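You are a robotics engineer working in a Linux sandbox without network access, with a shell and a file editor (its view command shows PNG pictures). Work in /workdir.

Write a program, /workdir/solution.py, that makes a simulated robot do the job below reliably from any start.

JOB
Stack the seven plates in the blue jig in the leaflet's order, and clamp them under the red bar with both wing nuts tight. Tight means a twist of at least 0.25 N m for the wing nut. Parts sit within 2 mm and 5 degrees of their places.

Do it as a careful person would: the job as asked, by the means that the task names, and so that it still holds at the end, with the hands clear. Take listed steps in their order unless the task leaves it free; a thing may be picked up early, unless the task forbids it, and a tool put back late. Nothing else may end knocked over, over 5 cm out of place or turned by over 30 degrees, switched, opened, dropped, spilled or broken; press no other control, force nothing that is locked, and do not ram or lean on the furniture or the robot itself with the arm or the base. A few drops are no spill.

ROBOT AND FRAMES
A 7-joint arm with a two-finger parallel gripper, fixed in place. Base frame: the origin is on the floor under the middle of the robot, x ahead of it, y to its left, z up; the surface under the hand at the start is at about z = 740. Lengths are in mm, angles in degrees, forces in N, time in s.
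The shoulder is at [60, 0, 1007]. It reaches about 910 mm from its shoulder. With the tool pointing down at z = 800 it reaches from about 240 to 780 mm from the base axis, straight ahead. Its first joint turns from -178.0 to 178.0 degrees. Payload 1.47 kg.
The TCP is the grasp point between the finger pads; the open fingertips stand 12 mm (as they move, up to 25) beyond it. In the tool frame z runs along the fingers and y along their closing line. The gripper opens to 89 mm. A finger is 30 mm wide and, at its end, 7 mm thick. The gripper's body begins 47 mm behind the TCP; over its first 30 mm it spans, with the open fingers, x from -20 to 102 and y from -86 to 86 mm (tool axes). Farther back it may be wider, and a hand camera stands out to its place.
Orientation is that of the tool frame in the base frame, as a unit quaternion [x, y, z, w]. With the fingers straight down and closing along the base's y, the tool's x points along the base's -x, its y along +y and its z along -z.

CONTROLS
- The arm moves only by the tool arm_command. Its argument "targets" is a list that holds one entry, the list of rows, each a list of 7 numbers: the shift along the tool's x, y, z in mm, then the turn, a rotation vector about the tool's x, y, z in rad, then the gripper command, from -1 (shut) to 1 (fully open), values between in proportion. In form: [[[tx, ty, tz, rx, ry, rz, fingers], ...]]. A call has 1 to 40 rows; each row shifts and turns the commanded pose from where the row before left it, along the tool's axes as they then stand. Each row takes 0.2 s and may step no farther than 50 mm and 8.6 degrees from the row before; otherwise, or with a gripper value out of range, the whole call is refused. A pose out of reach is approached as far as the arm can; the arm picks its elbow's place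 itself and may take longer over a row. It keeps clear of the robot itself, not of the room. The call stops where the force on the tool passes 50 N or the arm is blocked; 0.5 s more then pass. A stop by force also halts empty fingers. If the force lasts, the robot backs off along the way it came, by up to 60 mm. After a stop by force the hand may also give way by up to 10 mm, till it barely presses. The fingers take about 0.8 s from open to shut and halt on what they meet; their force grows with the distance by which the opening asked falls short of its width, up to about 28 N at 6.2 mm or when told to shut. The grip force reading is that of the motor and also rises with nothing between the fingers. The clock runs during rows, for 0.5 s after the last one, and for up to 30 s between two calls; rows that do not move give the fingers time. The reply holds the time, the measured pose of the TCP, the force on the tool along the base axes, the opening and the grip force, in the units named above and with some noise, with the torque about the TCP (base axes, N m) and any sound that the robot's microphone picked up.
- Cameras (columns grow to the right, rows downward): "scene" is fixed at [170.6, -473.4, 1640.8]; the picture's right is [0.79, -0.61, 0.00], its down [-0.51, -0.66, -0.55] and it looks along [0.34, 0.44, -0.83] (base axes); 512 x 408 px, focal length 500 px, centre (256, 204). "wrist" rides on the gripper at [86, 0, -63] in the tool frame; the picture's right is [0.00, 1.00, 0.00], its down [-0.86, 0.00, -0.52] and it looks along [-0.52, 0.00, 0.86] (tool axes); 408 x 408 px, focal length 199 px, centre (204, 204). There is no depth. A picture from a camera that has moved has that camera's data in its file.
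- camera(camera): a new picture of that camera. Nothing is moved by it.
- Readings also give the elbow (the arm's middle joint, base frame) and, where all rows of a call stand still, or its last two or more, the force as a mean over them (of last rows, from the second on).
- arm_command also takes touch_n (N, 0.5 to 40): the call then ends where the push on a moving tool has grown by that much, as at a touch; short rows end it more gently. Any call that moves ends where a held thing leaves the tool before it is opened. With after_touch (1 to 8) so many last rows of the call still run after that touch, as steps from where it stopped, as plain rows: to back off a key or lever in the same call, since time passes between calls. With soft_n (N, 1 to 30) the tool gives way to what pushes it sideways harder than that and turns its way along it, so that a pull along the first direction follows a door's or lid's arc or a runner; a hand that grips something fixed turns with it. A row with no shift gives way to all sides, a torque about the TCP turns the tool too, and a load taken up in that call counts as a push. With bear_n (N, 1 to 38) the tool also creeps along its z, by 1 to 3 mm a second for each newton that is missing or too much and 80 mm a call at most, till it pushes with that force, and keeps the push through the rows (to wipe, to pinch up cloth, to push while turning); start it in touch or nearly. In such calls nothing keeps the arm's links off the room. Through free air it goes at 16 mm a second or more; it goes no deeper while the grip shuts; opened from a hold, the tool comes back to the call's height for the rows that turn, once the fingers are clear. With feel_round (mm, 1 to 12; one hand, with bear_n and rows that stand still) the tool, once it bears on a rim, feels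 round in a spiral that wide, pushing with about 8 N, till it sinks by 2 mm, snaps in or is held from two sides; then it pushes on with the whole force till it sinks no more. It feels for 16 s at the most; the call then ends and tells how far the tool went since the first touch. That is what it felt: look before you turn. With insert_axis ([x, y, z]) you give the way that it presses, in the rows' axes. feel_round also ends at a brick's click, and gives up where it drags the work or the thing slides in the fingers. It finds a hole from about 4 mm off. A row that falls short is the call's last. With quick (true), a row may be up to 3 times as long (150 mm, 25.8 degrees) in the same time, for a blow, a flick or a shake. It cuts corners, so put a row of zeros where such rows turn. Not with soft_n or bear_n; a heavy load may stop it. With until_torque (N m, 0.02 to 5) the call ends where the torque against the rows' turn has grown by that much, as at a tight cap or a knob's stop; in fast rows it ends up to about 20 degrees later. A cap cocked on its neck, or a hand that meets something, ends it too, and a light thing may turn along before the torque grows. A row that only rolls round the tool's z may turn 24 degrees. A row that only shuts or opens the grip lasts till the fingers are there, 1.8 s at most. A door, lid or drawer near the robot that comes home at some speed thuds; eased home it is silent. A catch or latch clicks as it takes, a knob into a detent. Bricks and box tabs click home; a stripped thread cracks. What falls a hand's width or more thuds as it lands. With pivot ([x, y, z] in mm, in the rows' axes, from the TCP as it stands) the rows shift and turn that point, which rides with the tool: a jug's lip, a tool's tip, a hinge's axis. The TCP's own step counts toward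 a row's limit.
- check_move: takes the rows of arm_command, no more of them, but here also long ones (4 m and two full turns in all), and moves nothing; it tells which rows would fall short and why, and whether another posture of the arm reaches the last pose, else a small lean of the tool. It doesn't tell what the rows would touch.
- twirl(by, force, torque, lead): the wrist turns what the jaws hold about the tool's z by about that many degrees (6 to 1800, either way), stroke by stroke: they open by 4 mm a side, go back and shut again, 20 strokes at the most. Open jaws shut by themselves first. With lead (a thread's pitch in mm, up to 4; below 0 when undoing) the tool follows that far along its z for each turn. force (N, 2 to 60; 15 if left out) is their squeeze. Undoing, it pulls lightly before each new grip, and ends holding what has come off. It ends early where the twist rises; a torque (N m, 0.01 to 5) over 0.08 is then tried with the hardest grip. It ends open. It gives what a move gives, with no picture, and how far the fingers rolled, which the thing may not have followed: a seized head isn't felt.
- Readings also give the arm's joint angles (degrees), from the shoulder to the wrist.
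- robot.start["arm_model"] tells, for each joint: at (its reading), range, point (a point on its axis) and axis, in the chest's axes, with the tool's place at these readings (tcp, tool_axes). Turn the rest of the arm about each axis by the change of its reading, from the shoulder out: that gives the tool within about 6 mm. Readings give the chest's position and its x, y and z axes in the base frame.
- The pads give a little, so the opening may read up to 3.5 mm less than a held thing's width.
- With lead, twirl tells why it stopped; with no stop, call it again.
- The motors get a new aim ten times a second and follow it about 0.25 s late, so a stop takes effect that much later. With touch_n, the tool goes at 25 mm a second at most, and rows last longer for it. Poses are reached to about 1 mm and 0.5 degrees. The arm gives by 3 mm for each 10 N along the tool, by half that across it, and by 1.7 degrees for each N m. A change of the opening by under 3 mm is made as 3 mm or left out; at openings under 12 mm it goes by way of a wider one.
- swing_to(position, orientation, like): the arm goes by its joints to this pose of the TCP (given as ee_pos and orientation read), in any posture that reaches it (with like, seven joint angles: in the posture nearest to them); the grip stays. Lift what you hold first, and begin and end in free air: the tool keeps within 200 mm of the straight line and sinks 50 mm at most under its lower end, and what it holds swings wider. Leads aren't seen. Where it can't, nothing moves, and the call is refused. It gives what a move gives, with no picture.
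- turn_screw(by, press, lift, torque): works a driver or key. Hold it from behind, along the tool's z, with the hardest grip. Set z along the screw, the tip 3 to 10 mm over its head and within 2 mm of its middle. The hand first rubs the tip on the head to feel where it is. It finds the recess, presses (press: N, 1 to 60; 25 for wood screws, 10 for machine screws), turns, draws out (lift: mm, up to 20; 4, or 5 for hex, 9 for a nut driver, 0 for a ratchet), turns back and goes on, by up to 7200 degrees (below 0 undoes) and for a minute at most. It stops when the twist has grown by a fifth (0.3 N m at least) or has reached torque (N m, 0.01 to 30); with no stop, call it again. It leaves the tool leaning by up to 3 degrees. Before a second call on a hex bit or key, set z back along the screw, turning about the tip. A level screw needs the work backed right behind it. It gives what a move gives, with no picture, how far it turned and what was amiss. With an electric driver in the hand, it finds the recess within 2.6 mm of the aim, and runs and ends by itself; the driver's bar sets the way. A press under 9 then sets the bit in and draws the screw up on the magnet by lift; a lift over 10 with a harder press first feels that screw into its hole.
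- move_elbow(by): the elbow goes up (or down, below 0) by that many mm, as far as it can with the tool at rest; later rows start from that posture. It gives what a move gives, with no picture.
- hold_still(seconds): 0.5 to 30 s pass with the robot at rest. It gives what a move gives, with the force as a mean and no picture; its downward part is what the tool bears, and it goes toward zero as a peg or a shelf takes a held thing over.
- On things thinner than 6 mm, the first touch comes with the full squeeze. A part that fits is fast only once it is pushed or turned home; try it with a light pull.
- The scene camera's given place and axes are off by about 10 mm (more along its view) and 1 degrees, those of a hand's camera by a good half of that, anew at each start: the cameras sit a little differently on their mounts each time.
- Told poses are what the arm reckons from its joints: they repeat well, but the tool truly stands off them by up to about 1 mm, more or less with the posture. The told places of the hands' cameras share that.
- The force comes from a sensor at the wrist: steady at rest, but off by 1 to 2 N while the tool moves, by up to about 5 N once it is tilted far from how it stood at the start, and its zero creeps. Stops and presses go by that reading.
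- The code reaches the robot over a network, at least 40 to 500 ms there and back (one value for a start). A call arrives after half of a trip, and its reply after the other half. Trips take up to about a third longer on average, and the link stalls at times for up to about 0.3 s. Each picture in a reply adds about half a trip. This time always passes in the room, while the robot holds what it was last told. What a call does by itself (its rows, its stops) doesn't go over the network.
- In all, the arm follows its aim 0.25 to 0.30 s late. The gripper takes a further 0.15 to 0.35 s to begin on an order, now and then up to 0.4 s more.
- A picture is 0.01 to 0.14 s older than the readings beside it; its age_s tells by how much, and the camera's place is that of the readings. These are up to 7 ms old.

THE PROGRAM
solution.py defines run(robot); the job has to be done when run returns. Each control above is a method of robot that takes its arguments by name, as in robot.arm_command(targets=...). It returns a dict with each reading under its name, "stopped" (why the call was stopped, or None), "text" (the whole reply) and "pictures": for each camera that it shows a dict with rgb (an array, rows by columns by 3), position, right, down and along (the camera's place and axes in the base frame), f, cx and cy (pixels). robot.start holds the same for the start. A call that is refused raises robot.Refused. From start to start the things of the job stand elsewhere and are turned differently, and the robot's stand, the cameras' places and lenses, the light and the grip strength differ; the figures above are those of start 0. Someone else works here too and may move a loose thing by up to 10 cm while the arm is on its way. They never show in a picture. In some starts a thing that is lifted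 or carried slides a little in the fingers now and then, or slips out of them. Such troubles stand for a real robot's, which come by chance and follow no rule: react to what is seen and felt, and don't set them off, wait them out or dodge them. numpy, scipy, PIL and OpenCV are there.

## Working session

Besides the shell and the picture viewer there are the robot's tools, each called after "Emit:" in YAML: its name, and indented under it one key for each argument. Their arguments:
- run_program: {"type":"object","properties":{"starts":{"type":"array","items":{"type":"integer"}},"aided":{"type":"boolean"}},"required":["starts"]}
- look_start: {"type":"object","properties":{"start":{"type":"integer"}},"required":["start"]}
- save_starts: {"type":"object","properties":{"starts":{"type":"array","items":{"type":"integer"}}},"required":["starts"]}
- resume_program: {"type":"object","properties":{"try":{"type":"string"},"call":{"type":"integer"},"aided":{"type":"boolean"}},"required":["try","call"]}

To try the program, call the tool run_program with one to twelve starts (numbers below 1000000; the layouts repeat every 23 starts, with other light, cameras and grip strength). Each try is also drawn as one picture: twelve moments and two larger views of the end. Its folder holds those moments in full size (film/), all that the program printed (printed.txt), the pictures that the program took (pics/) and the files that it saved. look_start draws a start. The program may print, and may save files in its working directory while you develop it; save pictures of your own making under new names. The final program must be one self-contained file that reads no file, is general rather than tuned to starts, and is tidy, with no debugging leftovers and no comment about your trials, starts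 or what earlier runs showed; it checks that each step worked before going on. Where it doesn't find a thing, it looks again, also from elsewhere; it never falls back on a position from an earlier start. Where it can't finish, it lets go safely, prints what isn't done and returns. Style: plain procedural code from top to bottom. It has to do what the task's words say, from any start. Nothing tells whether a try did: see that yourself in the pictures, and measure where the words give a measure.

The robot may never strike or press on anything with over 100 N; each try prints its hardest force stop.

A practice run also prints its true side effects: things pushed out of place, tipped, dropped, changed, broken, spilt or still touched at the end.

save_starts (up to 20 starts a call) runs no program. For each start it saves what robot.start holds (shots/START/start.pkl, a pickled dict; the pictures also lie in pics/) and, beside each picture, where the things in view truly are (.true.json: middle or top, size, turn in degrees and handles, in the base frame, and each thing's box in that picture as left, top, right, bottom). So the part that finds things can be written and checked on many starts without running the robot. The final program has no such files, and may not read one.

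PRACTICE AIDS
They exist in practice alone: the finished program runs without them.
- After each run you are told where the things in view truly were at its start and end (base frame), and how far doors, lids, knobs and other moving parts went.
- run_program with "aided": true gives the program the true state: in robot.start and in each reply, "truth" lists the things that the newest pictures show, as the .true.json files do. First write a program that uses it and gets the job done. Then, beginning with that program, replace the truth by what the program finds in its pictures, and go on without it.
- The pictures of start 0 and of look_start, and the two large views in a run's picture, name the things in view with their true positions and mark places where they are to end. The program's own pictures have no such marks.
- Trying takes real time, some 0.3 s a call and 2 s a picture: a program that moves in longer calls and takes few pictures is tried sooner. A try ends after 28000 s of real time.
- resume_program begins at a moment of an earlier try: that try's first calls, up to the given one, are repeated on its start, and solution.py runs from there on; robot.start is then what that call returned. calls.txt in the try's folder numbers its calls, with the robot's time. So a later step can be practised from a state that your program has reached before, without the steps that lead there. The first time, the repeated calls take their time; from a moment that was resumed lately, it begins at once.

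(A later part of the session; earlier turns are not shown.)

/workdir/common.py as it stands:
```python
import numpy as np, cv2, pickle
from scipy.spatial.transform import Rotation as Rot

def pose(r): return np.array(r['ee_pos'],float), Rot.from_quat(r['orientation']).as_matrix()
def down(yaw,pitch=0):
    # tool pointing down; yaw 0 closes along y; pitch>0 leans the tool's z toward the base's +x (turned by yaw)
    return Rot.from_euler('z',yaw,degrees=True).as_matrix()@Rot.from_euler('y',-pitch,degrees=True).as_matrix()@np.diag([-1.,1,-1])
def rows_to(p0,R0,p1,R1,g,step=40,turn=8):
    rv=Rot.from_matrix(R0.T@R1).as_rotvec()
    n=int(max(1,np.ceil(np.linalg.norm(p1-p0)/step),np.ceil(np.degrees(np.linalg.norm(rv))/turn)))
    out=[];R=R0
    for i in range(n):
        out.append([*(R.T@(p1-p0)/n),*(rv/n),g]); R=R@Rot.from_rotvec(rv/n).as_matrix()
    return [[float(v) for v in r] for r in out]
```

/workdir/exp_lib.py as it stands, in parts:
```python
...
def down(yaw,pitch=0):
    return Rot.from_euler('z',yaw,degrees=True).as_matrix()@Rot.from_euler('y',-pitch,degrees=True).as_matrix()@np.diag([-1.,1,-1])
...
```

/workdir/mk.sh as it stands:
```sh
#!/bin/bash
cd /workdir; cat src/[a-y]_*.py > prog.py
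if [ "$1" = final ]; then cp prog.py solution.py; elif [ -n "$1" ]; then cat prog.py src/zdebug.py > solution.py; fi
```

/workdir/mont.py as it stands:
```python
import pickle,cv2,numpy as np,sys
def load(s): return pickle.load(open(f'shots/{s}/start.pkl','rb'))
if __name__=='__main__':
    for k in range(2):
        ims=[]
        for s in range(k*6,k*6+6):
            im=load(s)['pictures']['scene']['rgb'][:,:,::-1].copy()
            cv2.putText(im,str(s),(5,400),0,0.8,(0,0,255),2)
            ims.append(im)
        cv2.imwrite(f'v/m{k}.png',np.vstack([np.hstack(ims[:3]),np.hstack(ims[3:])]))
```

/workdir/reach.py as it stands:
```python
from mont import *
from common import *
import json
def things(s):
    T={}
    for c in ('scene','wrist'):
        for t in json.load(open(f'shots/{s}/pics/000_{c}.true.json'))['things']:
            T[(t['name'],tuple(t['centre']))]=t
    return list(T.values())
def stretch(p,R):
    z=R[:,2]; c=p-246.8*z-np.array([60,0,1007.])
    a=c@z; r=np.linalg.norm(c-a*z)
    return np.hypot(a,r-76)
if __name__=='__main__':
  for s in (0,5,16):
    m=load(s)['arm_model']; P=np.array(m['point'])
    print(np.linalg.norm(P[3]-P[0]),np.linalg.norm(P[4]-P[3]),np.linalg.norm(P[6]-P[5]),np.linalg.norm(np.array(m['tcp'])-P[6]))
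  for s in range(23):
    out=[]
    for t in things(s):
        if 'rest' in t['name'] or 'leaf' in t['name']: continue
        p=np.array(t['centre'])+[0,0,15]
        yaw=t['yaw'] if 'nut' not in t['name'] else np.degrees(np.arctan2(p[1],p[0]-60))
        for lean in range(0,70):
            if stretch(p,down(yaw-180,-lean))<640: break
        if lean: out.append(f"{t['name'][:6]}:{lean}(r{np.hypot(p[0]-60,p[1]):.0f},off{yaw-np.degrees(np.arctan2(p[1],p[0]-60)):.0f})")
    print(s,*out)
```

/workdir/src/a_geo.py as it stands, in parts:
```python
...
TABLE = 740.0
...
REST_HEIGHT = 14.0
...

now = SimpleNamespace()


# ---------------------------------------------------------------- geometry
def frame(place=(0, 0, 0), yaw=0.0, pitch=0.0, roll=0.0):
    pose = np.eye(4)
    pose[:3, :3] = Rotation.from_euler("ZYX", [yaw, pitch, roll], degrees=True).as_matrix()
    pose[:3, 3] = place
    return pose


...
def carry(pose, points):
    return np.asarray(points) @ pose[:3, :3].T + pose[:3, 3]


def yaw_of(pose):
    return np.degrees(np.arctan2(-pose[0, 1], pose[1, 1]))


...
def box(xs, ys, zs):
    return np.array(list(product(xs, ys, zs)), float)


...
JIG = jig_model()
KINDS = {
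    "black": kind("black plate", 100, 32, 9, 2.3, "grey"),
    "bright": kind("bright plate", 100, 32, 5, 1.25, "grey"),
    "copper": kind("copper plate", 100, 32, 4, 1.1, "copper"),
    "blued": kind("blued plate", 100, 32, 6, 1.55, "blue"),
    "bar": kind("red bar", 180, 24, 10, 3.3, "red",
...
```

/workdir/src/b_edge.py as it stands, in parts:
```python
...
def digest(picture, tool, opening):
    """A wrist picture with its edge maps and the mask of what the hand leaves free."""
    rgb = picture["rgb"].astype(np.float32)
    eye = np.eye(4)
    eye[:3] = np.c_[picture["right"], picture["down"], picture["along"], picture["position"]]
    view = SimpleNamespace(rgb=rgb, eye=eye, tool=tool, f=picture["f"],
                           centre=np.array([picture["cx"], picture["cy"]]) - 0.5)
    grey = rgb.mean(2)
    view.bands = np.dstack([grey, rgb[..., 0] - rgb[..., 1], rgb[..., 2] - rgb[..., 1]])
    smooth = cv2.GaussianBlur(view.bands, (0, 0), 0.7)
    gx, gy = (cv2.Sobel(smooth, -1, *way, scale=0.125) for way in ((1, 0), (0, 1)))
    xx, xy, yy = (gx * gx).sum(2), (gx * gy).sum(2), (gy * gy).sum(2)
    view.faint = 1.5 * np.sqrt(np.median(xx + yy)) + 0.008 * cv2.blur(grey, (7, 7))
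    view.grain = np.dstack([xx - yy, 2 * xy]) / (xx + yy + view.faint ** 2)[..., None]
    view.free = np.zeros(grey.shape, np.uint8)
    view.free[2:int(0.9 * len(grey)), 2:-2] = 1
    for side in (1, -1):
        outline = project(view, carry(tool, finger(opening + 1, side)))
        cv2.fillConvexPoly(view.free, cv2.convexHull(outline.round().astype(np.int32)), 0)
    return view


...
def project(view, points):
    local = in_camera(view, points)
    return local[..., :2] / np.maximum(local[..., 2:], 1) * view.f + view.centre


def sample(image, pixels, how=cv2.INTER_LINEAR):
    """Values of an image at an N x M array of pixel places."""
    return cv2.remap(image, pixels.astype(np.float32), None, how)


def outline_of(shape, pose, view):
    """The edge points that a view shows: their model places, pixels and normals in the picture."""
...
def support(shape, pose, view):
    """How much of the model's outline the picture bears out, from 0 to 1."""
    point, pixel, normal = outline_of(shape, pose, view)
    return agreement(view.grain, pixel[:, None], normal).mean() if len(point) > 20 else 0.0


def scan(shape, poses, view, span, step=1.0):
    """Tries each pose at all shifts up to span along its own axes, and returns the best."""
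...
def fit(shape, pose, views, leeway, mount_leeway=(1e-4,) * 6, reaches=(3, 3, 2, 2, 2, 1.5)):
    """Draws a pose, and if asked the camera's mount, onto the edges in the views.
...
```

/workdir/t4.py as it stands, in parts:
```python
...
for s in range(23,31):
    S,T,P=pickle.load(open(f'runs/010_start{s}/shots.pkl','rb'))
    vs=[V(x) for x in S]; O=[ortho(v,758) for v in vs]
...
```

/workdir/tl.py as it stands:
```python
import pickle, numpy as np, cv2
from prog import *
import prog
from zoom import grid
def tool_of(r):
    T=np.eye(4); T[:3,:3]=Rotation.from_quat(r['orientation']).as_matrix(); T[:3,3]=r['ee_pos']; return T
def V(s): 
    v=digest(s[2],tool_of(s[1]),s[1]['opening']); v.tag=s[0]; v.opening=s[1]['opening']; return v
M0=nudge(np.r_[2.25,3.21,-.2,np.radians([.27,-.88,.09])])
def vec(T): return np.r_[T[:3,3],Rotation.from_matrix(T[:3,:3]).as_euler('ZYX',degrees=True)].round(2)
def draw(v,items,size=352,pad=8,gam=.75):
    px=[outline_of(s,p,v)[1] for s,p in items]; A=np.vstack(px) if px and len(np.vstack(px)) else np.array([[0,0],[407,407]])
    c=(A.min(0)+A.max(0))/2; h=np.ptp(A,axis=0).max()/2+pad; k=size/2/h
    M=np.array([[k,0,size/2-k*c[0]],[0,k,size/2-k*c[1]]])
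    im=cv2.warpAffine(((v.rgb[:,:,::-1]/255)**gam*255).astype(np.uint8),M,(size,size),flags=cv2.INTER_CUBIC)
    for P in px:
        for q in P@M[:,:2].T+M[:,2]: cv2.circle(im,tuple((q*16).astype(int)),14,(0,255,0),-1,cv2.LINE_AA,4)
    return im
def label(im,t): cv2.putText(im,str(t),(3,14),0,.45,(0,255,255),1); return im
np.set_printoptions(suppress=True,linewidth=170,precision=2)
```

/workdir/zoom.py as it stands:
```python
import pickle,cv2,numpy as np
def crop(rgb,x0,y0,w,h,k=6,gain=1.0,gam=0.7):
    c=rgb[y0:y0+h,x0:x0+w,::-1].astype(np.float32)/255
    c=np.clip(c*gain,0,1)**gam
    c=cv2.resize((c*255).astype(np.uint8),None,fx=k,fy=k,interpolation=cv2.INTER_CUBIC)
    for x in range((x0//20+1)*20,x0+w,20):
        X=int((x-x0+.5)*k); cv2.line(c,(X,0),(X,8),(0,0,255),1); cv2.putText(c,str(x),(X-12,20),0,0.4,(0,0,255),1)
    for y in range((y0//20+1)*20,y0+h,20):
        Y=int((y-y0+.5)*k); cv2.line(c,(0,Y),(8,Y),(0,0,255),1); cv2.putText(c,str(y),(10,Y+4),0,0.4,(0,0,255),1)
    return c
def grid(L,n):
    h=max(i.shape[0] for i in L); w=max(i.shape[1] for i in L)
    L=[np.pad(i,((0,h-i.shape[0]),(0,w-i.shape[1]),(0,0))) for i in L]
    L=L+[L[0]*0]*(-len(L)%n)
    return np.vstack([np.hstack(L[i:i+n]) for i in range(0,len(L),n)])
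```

View /workdir/v/a.png

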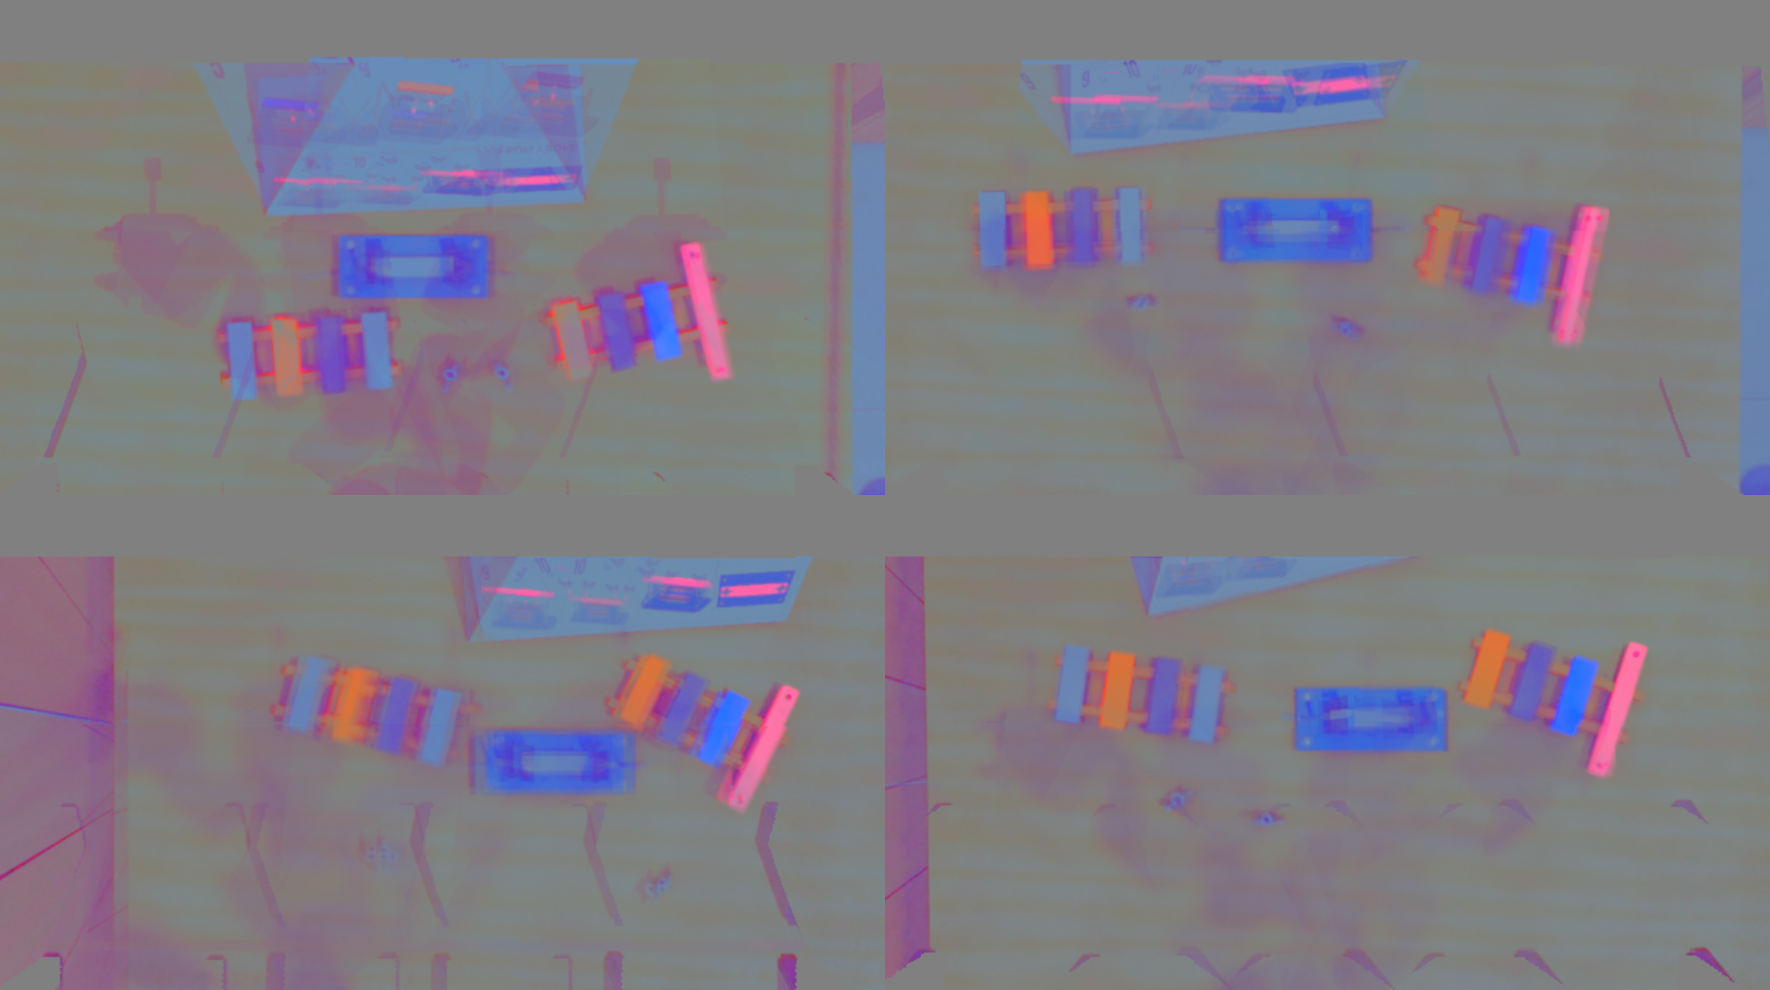

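```bash
cd /workdir && cat > r2.py <<'E'
from reach import *
for s in range(23):
    for t in things(s):
        if 'rest' in t['name'] or 'leaf' in t['name'] or 'nut' in t['name']: continue
        out=[]
        for sh in (0,15):
          for tw in (0,10,20,30):
            best=99
            for sg in (1,-1):
              for lean in range(0,70):
                R=down(t['yaw']+sg*tw-180,-lean); a=np.radians(t['yaw'])
                p=np.array(t['centre'])+[0,0,-4]-sh*np.array([np.cos(a),np.sin(a),0])-25*R[:,2]
                if stretch(p,R)<636: best=min(best,lean); break
            out.append(best)
        if out[0]>12: print(s,t['name'][:8],t['centre'],t['yaw'],out)
E
python r2.py; cat > t5.py <<'E'
from tl import *
S=pickle.load(open('runs/006_start0/shots.pkl','rb'))
L=[s for s in S if s[0]=='look']
cv2.imwrite('v/a.png',grid([cv2.resize(((L[i][2]['rgb'][40:330,:,::-1]/255)**.7*255).astype(np.uint8),None,fx=1.5,fy=1.5) for i in (3,6,7)],3))
E
python t5.py
```

```text
1 clamp ba [710.0, -433.0, 759.0] 10.0 [23, 19, 17, 16, 19, 16, 15, 14]
3 bright p [781.0, 254.0, 756.0] -15.0 [15, 13, 12, 12, 11, 10, 9, 9]
8 blued pl [703.0, -408.0, 757.0] -4.0 [13, 12, 11, 11, 10, 9, 8, 8]
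8 clamp ba [699.0, -468.0, 759.0] -4.0 [22, 20, 19, 19, 19, 17, 16, 15]
9 clamp ba [677.0, -470.0, 759.0] 9.0 [22, 18, 16, 15, 19, 16, 14, 13]
11 clamp ba [764.0, -327.0, 759.0] 16.0 [20, 17, 16, 15, 17, 14, 13, 12]
16 blued pl [712.0, -401.0, 757.0] 16.0 [19, 16, 14, 13, 15, 13, 11, 10]
16 clamp ba [728.0, -459.0, 759.0] 16.0 [47, 33, 28, 25, 40, 30, 25, 23]
18 clamp ba [677.0, -454.0, 759.0] 32.0 [99, 27, 19, 16, 99, 24, 18, 15]
21 clamp ba [629.0, -507.0, 759.0] 9.0 [19, 15, 13, 12, 15, 13, 11, 10]
```

View /workdir/v/a.png

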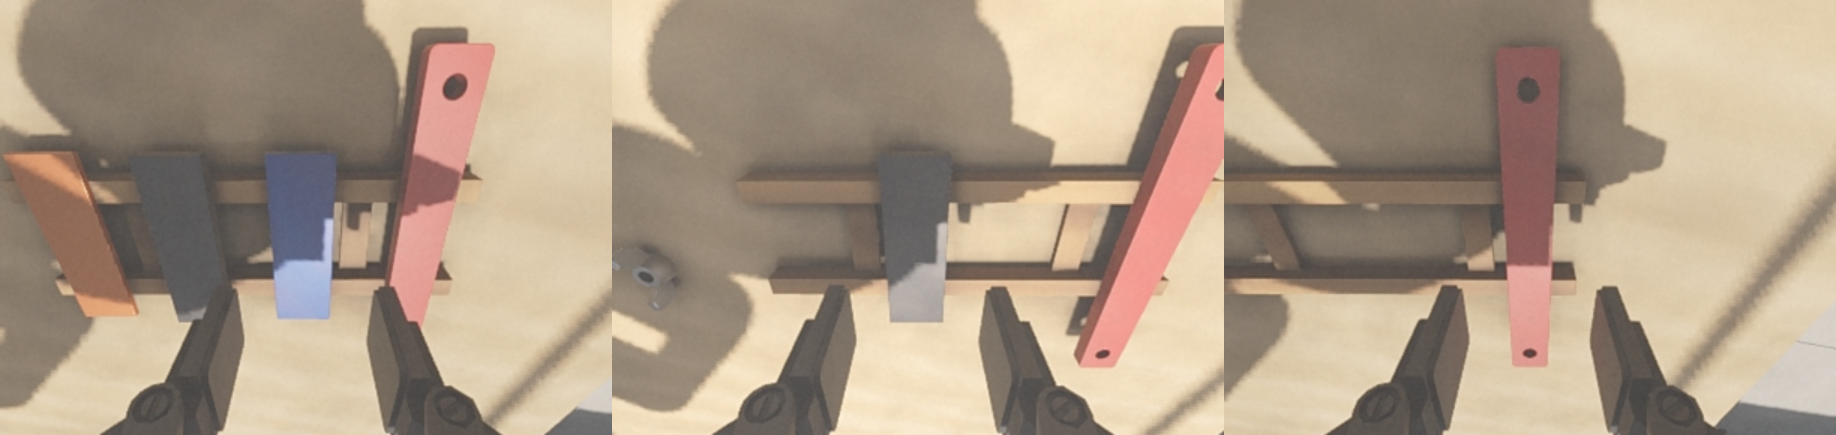

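```bash
cd /workdir && python - <<'E'
s=open('src/b_edge.py').read()
s=s.replace("""    view.free = np.zeros(grey.shape, np.uint8)
""","""    light = np.log(np.maximum(cv2.GaussianBlur(rgb, (0, 0), 0.6) - 0.6 * np.percentile(grey, 2), 8))
    view.tint = np.dstack([light[..., 0] - light[..., 1], light[..., 2] - light[..., 1],
                           light.mean(2)])
    view.free = np.zeros(grey.shape, np.uint8)
""").replace("with its edge maps and the mask","with its edge maps, its colours and the mask")
open('src/b_edge.py','w').write(s)
s=open('src/a_geo.py').read()
s=s.replace('''
now = SimpleNamespace()
''','''
# Colours as log(R/G) and log(B/G), counted from the table top's colour.
COLOURS = {"table": (0, 0), "shade": (0.08, 0.03), "wood": (0.2, -0.13), "copper": (0.36, -0.22),
           "red": (0.5, 0.19), "grey": (-0.1, 0.26), "slate": (-0.33, 0.47), "blue": (-0.33, 0.72)}
CELL = 2.0
MAP = np.stack(np.meshgrid(np.arange(290, 960, CELL), np.arange(-640, 580, CELL), [TABLE],
                           indexing="ij"), -1)[:, :, 0]

now = SimpleNamespace()
''')
open('src/a_geo.py','w').write(s)
E
cat > src/c_find.py <<'E'

# ---------------------------------------------------------------- finding things on the table

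def learn_table(views):
    """Takes the colour of the table top as the reference for all other colours."""
    middle = MAP[40:260:4, 110:530:4]
    tints = []
    for view in views:
        pixels = project(view, middle)
        tints.append(sample(view.tint, pixels)[sample(view.free, pixels, cv2.INTER_NEAREST) > 0])
    now.table_tint = np.median(np.vstack(tints), 0)


def colour_of(tint):
    """The place in COLOURS of the nearest colour."""
    richness = np.clip((now.table_tint[0] - now.table_tint[1]) / 0.39, 0.6, 1.5)
    own = (tint - now.table_tint)[..., None, :2] / richness
    return ((own - list(COLOURS.values())) ** 2).sum(-1).argmin(-1)


def colour_map(views, colours, height):
    """A plan of the table at a height: the share of the views that see one of these colours."""
    wanted = [list(COLOURS).index(name) for name in colours]
    hits, looks = np.zeros((2, *MAP.shape[:2]), np.float32)
    for view in views:
        pixels = project(view, MAP + [0, 0, height])
        free = sample(cv2.erode(view.free, np.ones((9, 9))), pixels, cv2.INTER_NEAREST)
        weight = free * np.linalg.norm(MAP - view.eye[:3, 3], axis=2) ** -2 * 1e5
        hits += weight * sample(np.isin(colour_of(view.tint), wanted).astype(np.float32), pixels)
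        looks += weight
    return hits / (looks + 0.01)


def patches(plan, inside, around, yaws, count, spacing):
    """The best poses for a patch whose inside is on in the plan and whose surround is off.

    Both are rectangles (x from, x to, y from, y to) in the patch's frame.
    """
    half = int(np.hypot(*np.abs(around).reshape(2, 2).max(1)) / CELL) + 1
    grid = np.mgrid[-half:half + 1, -half:half + 1] * CELL
    best, best_yaw = np.full(plan.shape, -1.0), np.zeros(plan.shape)
    for yaw in yaws:
        x, y = np.tensordot(frame(yaw=-yaw)[:2, :2], grid, 1)
        core, whole = ((x >= r[0]) & (x <= r[1]) & (y >= r[2]) & (y <= r[3])
                       for r in (inside, around))
        kernel = core / core.sum() - (whole & ~core) / (whole & ~core).sum()
        score = cv2.filter2D(plan, -1, kernel.astype(np.float32), borderType=cv2.BORDER_CONSTANT)
        best_yaw[score > best] = yaw
        best = np.maximum(best, score)
    found = []
    while len(found) < count and best.max() > 0.06:
        cell = np.unravel_index(best.argmax(), best.shape)
        found.append(frame(MAP[cell], best_yaw[cell]))
        best[np.linalg.norm(MAP - MAP[cell], axis=2) < spacing] = -1
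    return found


def best_views(shape, pose, views, count):
    """The views that show most of a thing, and from nearest."""
    shown = [len(outline_of(shape, pose, view)[0]) for view in views]
    worth = [n / np.linalg.norm(view.eye[:3, 3] - pose[:3, 3]) for n, view in zip(shown, views)]
    return [views[i] for i in np.argsort(worth)[::-1][:count] if shown[i] > max(20, 0.6 * max(shown))]


def find_jig(views):
    plan = colour_map(views, ["grey", "slate", "blue"], 13) + colour_map(views, ["slate"], 13)
    best, top = None, 0.3
    for guess in patches(plan, (-98, 98, -42, 42), (-114, 114, -58, 58), range(0, 180, 5), 3, 80):
        for view in best_views(JIG, guess, views, 2):
            pose = scan(JIG, [guess @ frame(yaw=a) for a in (-4, -2, 0, 2, 4)], view, (14, 14, 0))
            pose = fit(JIG, pose, [view], (5, 5, 5, 1, 1, 3))
            if support(JIG, pose, view) > top:
                best, top = frame([*pose[:2, 3], TABLE], yaw_of(pose)), support(JIG, pose, view)
    return best


def find_leaflet(views):
    """The middle of the leaflet's foot, with x pointing to its back."""
    plan = colour_map(views, ["grey", "slate", "blue", "red"], 0)
    plan[MAP[..., 0] < now.jig[0, 3] + 50] = 0
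    found = patches(plan, (0, 24, -210, 210), (-24, 24, -240, 240), range(-40, 41, 2), 1, 100)
    return found[0] if found else None


def face_tint(part, pose, view):
    """The colour of a slab's top face."""
    spots = box(np.linspace(-0.35, 0.35, 15) * part.length, (-7, 0, 7), [part.height])
    return np.median(sample(view.tint, project(view, carry(pose, spots))[None])[0], 0)


def lying(part, guess, view, span):
    """Fits a part that lies flat near the guess, on the table or on a rest."""
    if part is KINDS["nut"]:
        turns, heights = range(0, 180, 8), [0]
    else:
        turns, heights = range(-6, 7, 2), [0, REST_HEIGHT]
    eye = view.eye[:3, 3]
    places = [eye + (guess[:3, 3] - eye) * (eye[2] - TABLE - h) / (eye[2] - guess[2, 3])
              for h in heights]
    poses = [frame(place, yaw_of(guess) + turn) for place in places for turn in turns]
    pose = scan(part.shape, poses, view, (span, span, 0))
    return fit(part.shape, pose, [view], (3, 3, 0.2, 0.2, 0.2, 5), reaches=(2, 2, 1.5, 1.5))

E
./mk.sh; cat > t6.py <<'E'
from tl import *
import time
W=[];Jt=[]
for s in range(23,31):
    now.mount=np.eye(4); t0=time.time()
    S,T,P=pickle.load(open(f'runs/010_start{s}/shots.pkl','rb'))
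    vs=[V(x) for x in S]; learn_table(vs); J=find_jig(vs); t1=time.time()-t0
    J=fit(JIG,J,vs,[10,10,.3,.1,.1,5],[5,5,5,.7,.7,.7],(8,8,6,6,4,4,3,2,2,2,1.5,1.5)); now.jig=J
    L=find_leaflet(vs)
    print(s,vec(J)[[0,1,3]],vec(now.mount),'leaf',vec(L)[[0,1,3]],round(t1,1))
    for name,K in KINDS.items():
        if name=='black': continue
        TT=[t for t in T if K.name.split()[0] in t['name'] or (name=='bright' and 'black' in t['name']) or (name=='bar' and 'bar' in t['name'])]
        plan=colour_map(vs,[K.colour],15 if name=='nut' else 18)
        for F,(a,b,c,d) in ((J,(-104,104,-48,48)),(L,(-4,300,-260,260))):
            q=carry(np.linalg.inv(F),MAP); plan[(q[...,0]>a)&(q[...,0]<b)&(q[...,1]>c)&(q[...,1]<d)]=0
        l,w=K.length/2,K.width/2
        if name=='nut': C=patches(plan,(-8,8,-8,8),(-26,26,-26,26),[0],24,30)
        else: C=patches(np.sqrt(plan),(-l,l,-w,w),(-l-10,l+10,-w-10,w+10),range(0,180,5),len(TT)+2,40)
        out=[]
        for g in C:
            if name!='nut': g=g@frame([0,0,14])
            sc=[]
            for v in best_views(K.shape,g,vs,3):
                p=lying(K,g,v,6); sc.append((support(K.shape,p,v),p))
            if not sc: continue
            b,p=max(sc,key=lambda a:a[0])
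            d=min(np.hypot(*(p[:2,3]-t['centre'][:2])) for t in TT)
            if d<10 or b>.42: out.append(f"{'T' if d<10 else 'F'}{b:.2f}"+(f"({d:.0f},{p[2,3]-740:.0f})" if d<10 else str(p[:2,3].round())))
        print('   ',name,len(TT),*out)
    print('   time',round(time.time()-t0,1))
E
python t6.py; python - <<'E'
from tl import *
S=pickle.load(open('runs/006_start0/shots.pkl','rb'))
A=np.array([vec(np.linalg.inv(tool_of(s[1]))@V(s).eye) for s in S]); print(A.mean(0),A.std(0),np.ptp(A,axis=0))
S=pickle.load(open('runs/005_start0/shots.pkl','rb'))
print([(tuple((np.array(s[1]['ee_pos'])-[604.5,11,740]).round().astype(int).tolist()),round(yaw_of(tool_of(s[1])))) for s in S[1:14]])
E
```

```text
23 [604.83   7.6   90.11] [ 0.43 -1.3   2.71  0.2  -0.04  0.24] leaf [684.  -4.   2.] 1.5
    bright 4 T0.89(3,14) T0.80(5,14) T0.92(3,14) T0.66(2,14) F0.90[ 502. -208.]
    copper 2 T0.91(3,14) T0.90(2,14) F0.44[445. 177.] F0.47[ 469. -216.]
    blued 1 T0.88(3,14) F0.44[ 569. -314.]
    bar 1 T0.89(3,14) F0.68[ 581. -374.] F0.66[ 625. -364.]
    nut 2 T0.65(2,-0) T0.57(2,-0)
   time 8.1
24 [659.1  -39.12  89.94] [ 0.37 -6.5  13.4  -0.28  0.1  -0.52] leaf [812. -60.   0.] 1.5
    bright 4 T0.91(4,14) T0.91(4,14) T0.85(5,14) F0.70[ 692. -329.] F0.42[ 369. -649.]
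    copper 2 T0.83(5,14) T0.84(4,14) F0.44[686. 258.]
    blued 1 T0.82(4,14)
    bar 1 T0.88(4,14) F0.50[ 754. -429.] F0.56[ 681. -443.]
    nut 2 T0.59(4,-0) T0.56(4,-0)
   time 7.3
25 [656.76  14.85  90.04] [ -1.96 -11.49   9.93   0.    -0.22  -0.89] leaf [786. 106.   6.] 1.5
    bright 4 T0.92(5,14) T0.90(5,14) T0.75(7,14) T0.82(4,14)
    copper 2 T0.91(5,14) T0.92(5,14) F0.50[624. 353.] F0.46[693. 356.]
    blued 1 T0.91(5,14) F0.70[ 648. -307.] F0.42[ 574. -300.]
    bar 1 T0.91(5,14) F0.58[ 631. -366.] F0.70[ 561. -362.]
    nut 2 T0.63(6,-0) T0.58(4,-0)
   time 7.4
26 [657.19 -90.49  90.07] [ 1.07 -1.01  9.84  0.21 -0.65 -0.1 ] leaf [ 862. -120.    2.] 1.6
    bright 4 T0.92(2,14) T0.93(3,14) T0.74(2,14) T0.78(6,14) F0.42[751. 262.] F0.45[828. 240.]
    copper 2 T0.89(2,14) T0.92(5,0) F0.43[739. 209.]
    blued 1 T0.92(2,14) F0.43[ 665. -391.] F0.52[ 598. -393.]
    bar 1 T0.89(3,14) F0.57[ 595. -457.] F0.56[ 670. -456.]
    nut 2 T0.60(2,-0) T0.59(2,-0)
   time 8.0
27 [ 605.68 -143.77   89.93] [ 0.38 -1.44 11.45  0.39  0.24  0.21] leaf [ 810. -226.    2.] 1.5
    bright 4 T0.84(6,14) T0.95(5,14) T0.95(4,14) T0.74(6,14) F0.91[ 464. -348.]
    copper 2 T0.91(4,14) F0.47[615. 206.] F0.52[553. 180.]
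    blued 1 T0.89(10,0) F0.49[ 550. -436.]
    bar 1 T0.88(4,14) F0.50[ 526. -529.] F0.68[ 589. -490.]
    nut 2 T0.57(3,-0) T0.65(3,-0)
   time 8.1
28 [605.56 -87.1   90.1 ] [-2.7  -0.12  7.41  0.19  0.38 -0.33] leaf [838. -18.   2.] 1.5
    bright 4 T0.94(3,14) T0.92(3,14) T0.57(3,14) T0.73(1,14)
    copper 2 T0.90(5,0) T0.91(2,14) F0.53[ 597. -244.] F0.46[579. 199.]
    blued 1 T0.84(3,14) F0.47[ 586. -363.]
    bar 1 T0.92(2,0) F0.57[ 652. -432.] F0.60[ 580. -428.]
    nut 2 T0.67(3,-0) T0.61(3,-0)
   time 8.5
29 [ 605.71 -187.68   90.02] [ -0.44  -0.81 -12.16   0.07   0.73   0.04] leaf [ 794. -298.    4.] 1.5
    bright 4 T0.91(2,14) T0.86(1,14) T0.80(2,14) T0.94(2,14) F0.50[630.  17.] F0.44[701.  -3.]
    copper 2 T0.88(2,14) T0.90(2,14) F0.56[ 675. -287.]
    blued 1 T0.90(2,0) F0.49[ 620. -397.]
    bar 1 T0.92(2,0) F0.55[ 658. -488.] F0.60[ 593. -456.]
    nut 2 T0.58(3,-0) T0.52(3,0)
   time 7.8
30 [655.5  -89.74  90.05] [-0.63  1.27  4.74  0.84  0.21 -0.55] leaf [836.  38.  12.] 1.5
    bright 4 T0.84(2,14) T0.81(0,14) T0.81(3,14) T0.94(1,14)
    copper 2 T0.87(1,14) T0.88(0,14) F0.44[ 757. -264.] F0.42[731. 237.]
    blued 1 T0.91(1,14) F0.48[ 720. -372.]
    bar 1 T0.92(1,14) F0.56[ 704. -434.] F0.59[ 633. -411.]
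    nut 2 T0.64(0,-0) T0.56(1,-0)
   time 8.0Traceback (most recent call last):
  File "<stdin>", line 3, in <module>
  File "/workdir/tl.py", line 8, in V
    v=digest(s[2],tool_of(s[1]),s[1]['opening']); v.tag=s[0]; v.opening=s[1]['opening']; return v
  File "/workdir/prog.py", line 182, in digest
    outline = project(view, carry(tool, finger(opening + 1, side)))
  File "/workdir/prog.py", line 193, in project
    local = in_camera(view, points)
  File "/workdir/prog.py", line 188, in in_camera
    eye = view.eye @ now.mount
                     ^^^^^^^^^
AttributeError: 'types.SimpleNamespace' object has no attribute 'mount'
```

```bash
cd /workdir && python - <<'E'
from tl import *
now.mount=np.eye(4)
S=pickle.load(open('runs/006_start0/shots.pkl','rb'))
A=np.array([vec(np.linalg.inv(tool_of(s[1]))@V(s).eye) for s in S]); print(A.mean(0),A.std(0),np.ptp(A,axis=0))
S=pickle.load(open('runs/005_start0/shots.pkl','rb'))
print([(tuple((np.array(s[1]['ee_pos'])-[604.5,11,740]).round().astype(int).tolist()),round(yaw_of(tool_of(s[1])))) for s in S[1:14]])
vs=[V(s) for s in S[1:14]]
import itertools
rng=np.random.default_rng(0)
for sub in ([0,1,2,3,4,5,6,7,8,9,10,11,12],[0,2,4,6,8,10,12],[1,3,5,7,9,11],[0,3,4,7,8,11]):
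    now.mount=np.eye(4)
    J=fit(JIG,frame([604,11,740],90),[vs[i] for i in sub],[10,10,1,.3,.3,5],[5,5,5,1,1,1],(8,8,6,6,4,4,3,2,2,2,1.5,1.5))
    print(vec(J),vec(now.mount))
E
grep -h -i "stopped" -r runs/00[6-9]*/printed.txt | head -3; grep -h -o "the call .\{0,90\}\|touch.\{0,80\}" runs/00[6-9]*/printed.txt | cut -c1-40 | sort | uniq -c | sort -rn | head -5; grep -h "turn\|bear\|touch" runs/007_start0/printed.txt | cut -c1-250 | head -12
```

```text
[ 86.09   0.2  -63.24  90.01  -0.02 -31.13] [0.34 0.22 0.39 0.07 0.06 0.05] [2.2  1.33 1.78 0.39 0.27 0.19]
[((-45, 3, 179), -180), ((-24, 2, 132), 180), ((11, 2, 159), -135), ((10, 2, 160), -90), ((11, 2, 120), -90), ((11, -20, 130), -90), ((10, 58, 130), -90), ((10, 2, 161), -45), ((11, 3, 160), 135), ((10, 1, 160), 90), ((10, 2, 119), 90), ((11, 29, 131), 90), ((11, 3, 160), 45)]
[604.44  10.83 739.99  89.87   0.06   0.02] [ 2.29  3.29 -0.22  0.2  -0.91  0.31]
[604.47  10.85 741.16  89.86   0.11  -0.03] [ 2.32  4.01 -1.2   0.19 -0.94  0.34]
[604.47  10.86 739.67  89.89  -0.01   0.03] [ 2.26  3.    0.13  0.19 -0.87  0.26]
[604.51  10.81 739.98  90.23   0.06   0.05] [ 1.87  3.3  -0.13 -0.12 -0.73  0.32]
touch 28.9 [604.5, 11.3, 790.8] yaw -89.8 F [1.2, 0.9, -2.6] T [0.02, -0.02, 0.08] o 31.9 27.6 j7 -86.5 stopped in row 6: the force on the tool changed by as much as was aske {"joints allow a turn about the tool's z of": [300.0, -120.0], 'stopped in row 6': "the force on the tool changed by as much as was asked; the commanded pose now lies on the row's line, as far along as the tool got"}
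down 56.9 [604.4, 12.2, 821.0] yaw -89.6 F [1.3, 1.9, -1.2] T [0.01, -0.07, 0.08] o 31.9 27.4 j7 -86.7 stopped in row 6: the force on the tool changed by as much as was aske {"joints allow a turn about the tool's z of": [300.0, -120.0], 'stopped in row 6': "the force on the tool changed by as much as was asked; the commanded pose now lies on the row's line, as far along as the tool got"}
touch 60.2 [604.2, 12.1, 811.2] yaw -89.6 F [2.4, 2.5, -1.6] T [0.05, -0.07, 0.14] o 31.9 27.8 j7 -86.7 stopped in row 13: the force on the tool changed by as much as was ask {"joints allow a turn about the tool's z of": [300.0, -120.0], 'stopped in row 13': "the force on the tool changed by as much as was asked; the commanded pose now lies on the row's line, as far along as the tool got"}
      1 touch 91.7 [604.5, 11.6, 801.3] yaw -89.
      1 touch 60.2 [604.2, 12.1, 811.2] yaw -89.
      1 touch 297.6 [604.3, 86.3, 858.2] yaw -89
      1 touch 28.9 [604.5, 11.3, 790.8] yaw -89.
      1 touch 258.0 [604.6, -65.1, 855.9] yaw -9
touch 258.0 [604.6, -65.1, 855.9] yaw -90.2 F [-0.2, 0.4, 0.7] T [0.01, -0.05, -0.04] o 15.6 27.8 j7 -94.2 stopped in row 13: the force on the tool changed by as much as was ask 
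turn 260.7 [604.4, -65.0, 856.4] yaw -135.1 F [-2.5, 1.0, 5.6] T [0.01, 0.0, 0.04] o 14.7 28.2 j7 -52.0  
turn 262.0 [604.3, -64.7, 856.3] yaw -179.7 F [-3.1, 2.5, 4.4] T [0.03, 0.03, 0.04] o 14.7 27.5 j7 -9.5  
turn 263.3 [604.5, -64.3, 856.2] yaw 135.0 F [-2.0, 3.1, 3.7] T [0.14, -0.08, 0.03] o 14.7 27.8 j7 33.5  
turn 264.7 [604.7, -64.3, 856.0] yaw 90.0 F [-2.3, 3.3, 4.6] T [0.02, -0.04, 0.03] o 14.7 27.8 j7 76.0  
touch 297.6 [604.3, 86.3, 858.2] yaw -89.8 F [-0.8, -0.1, 0.4] T [-0.01, -0.06, 0.01] o 41.6 27.6 j7 -80.2 stopped in row 9: the force on the tool changed by as much as was aske 
turn 300.4 [603.7, 87.1, 853.8] yaw -135.2 F [-2.8, 0.8, 0.1] T [-0.05, 0.02, 0.01] o 41.6 27.4 j7 -37.2  
turn 301.8 [604.3, 87.7, 850.9] yaw 179.8 F [-3.3, 1.4, 3.2] T [0.08, 0.01, 0.01] o 41.6 27.2 j7 5.5  
turn 303.3 [604.8, 87.7, 850.8] yaw 135.0 F [-4.9, 1.1, 4.6] T [0.09, -0.05, 0.02] o 41.6 27.4 j7 47.8  
turn 304.6 [605.1, 87.6, 851.0] yaw 90.2 F [-2.9, 0.6, 4.0] T [-0.01, -0.1, 0.0] o 41.6 27.3 j7 90.3  
```

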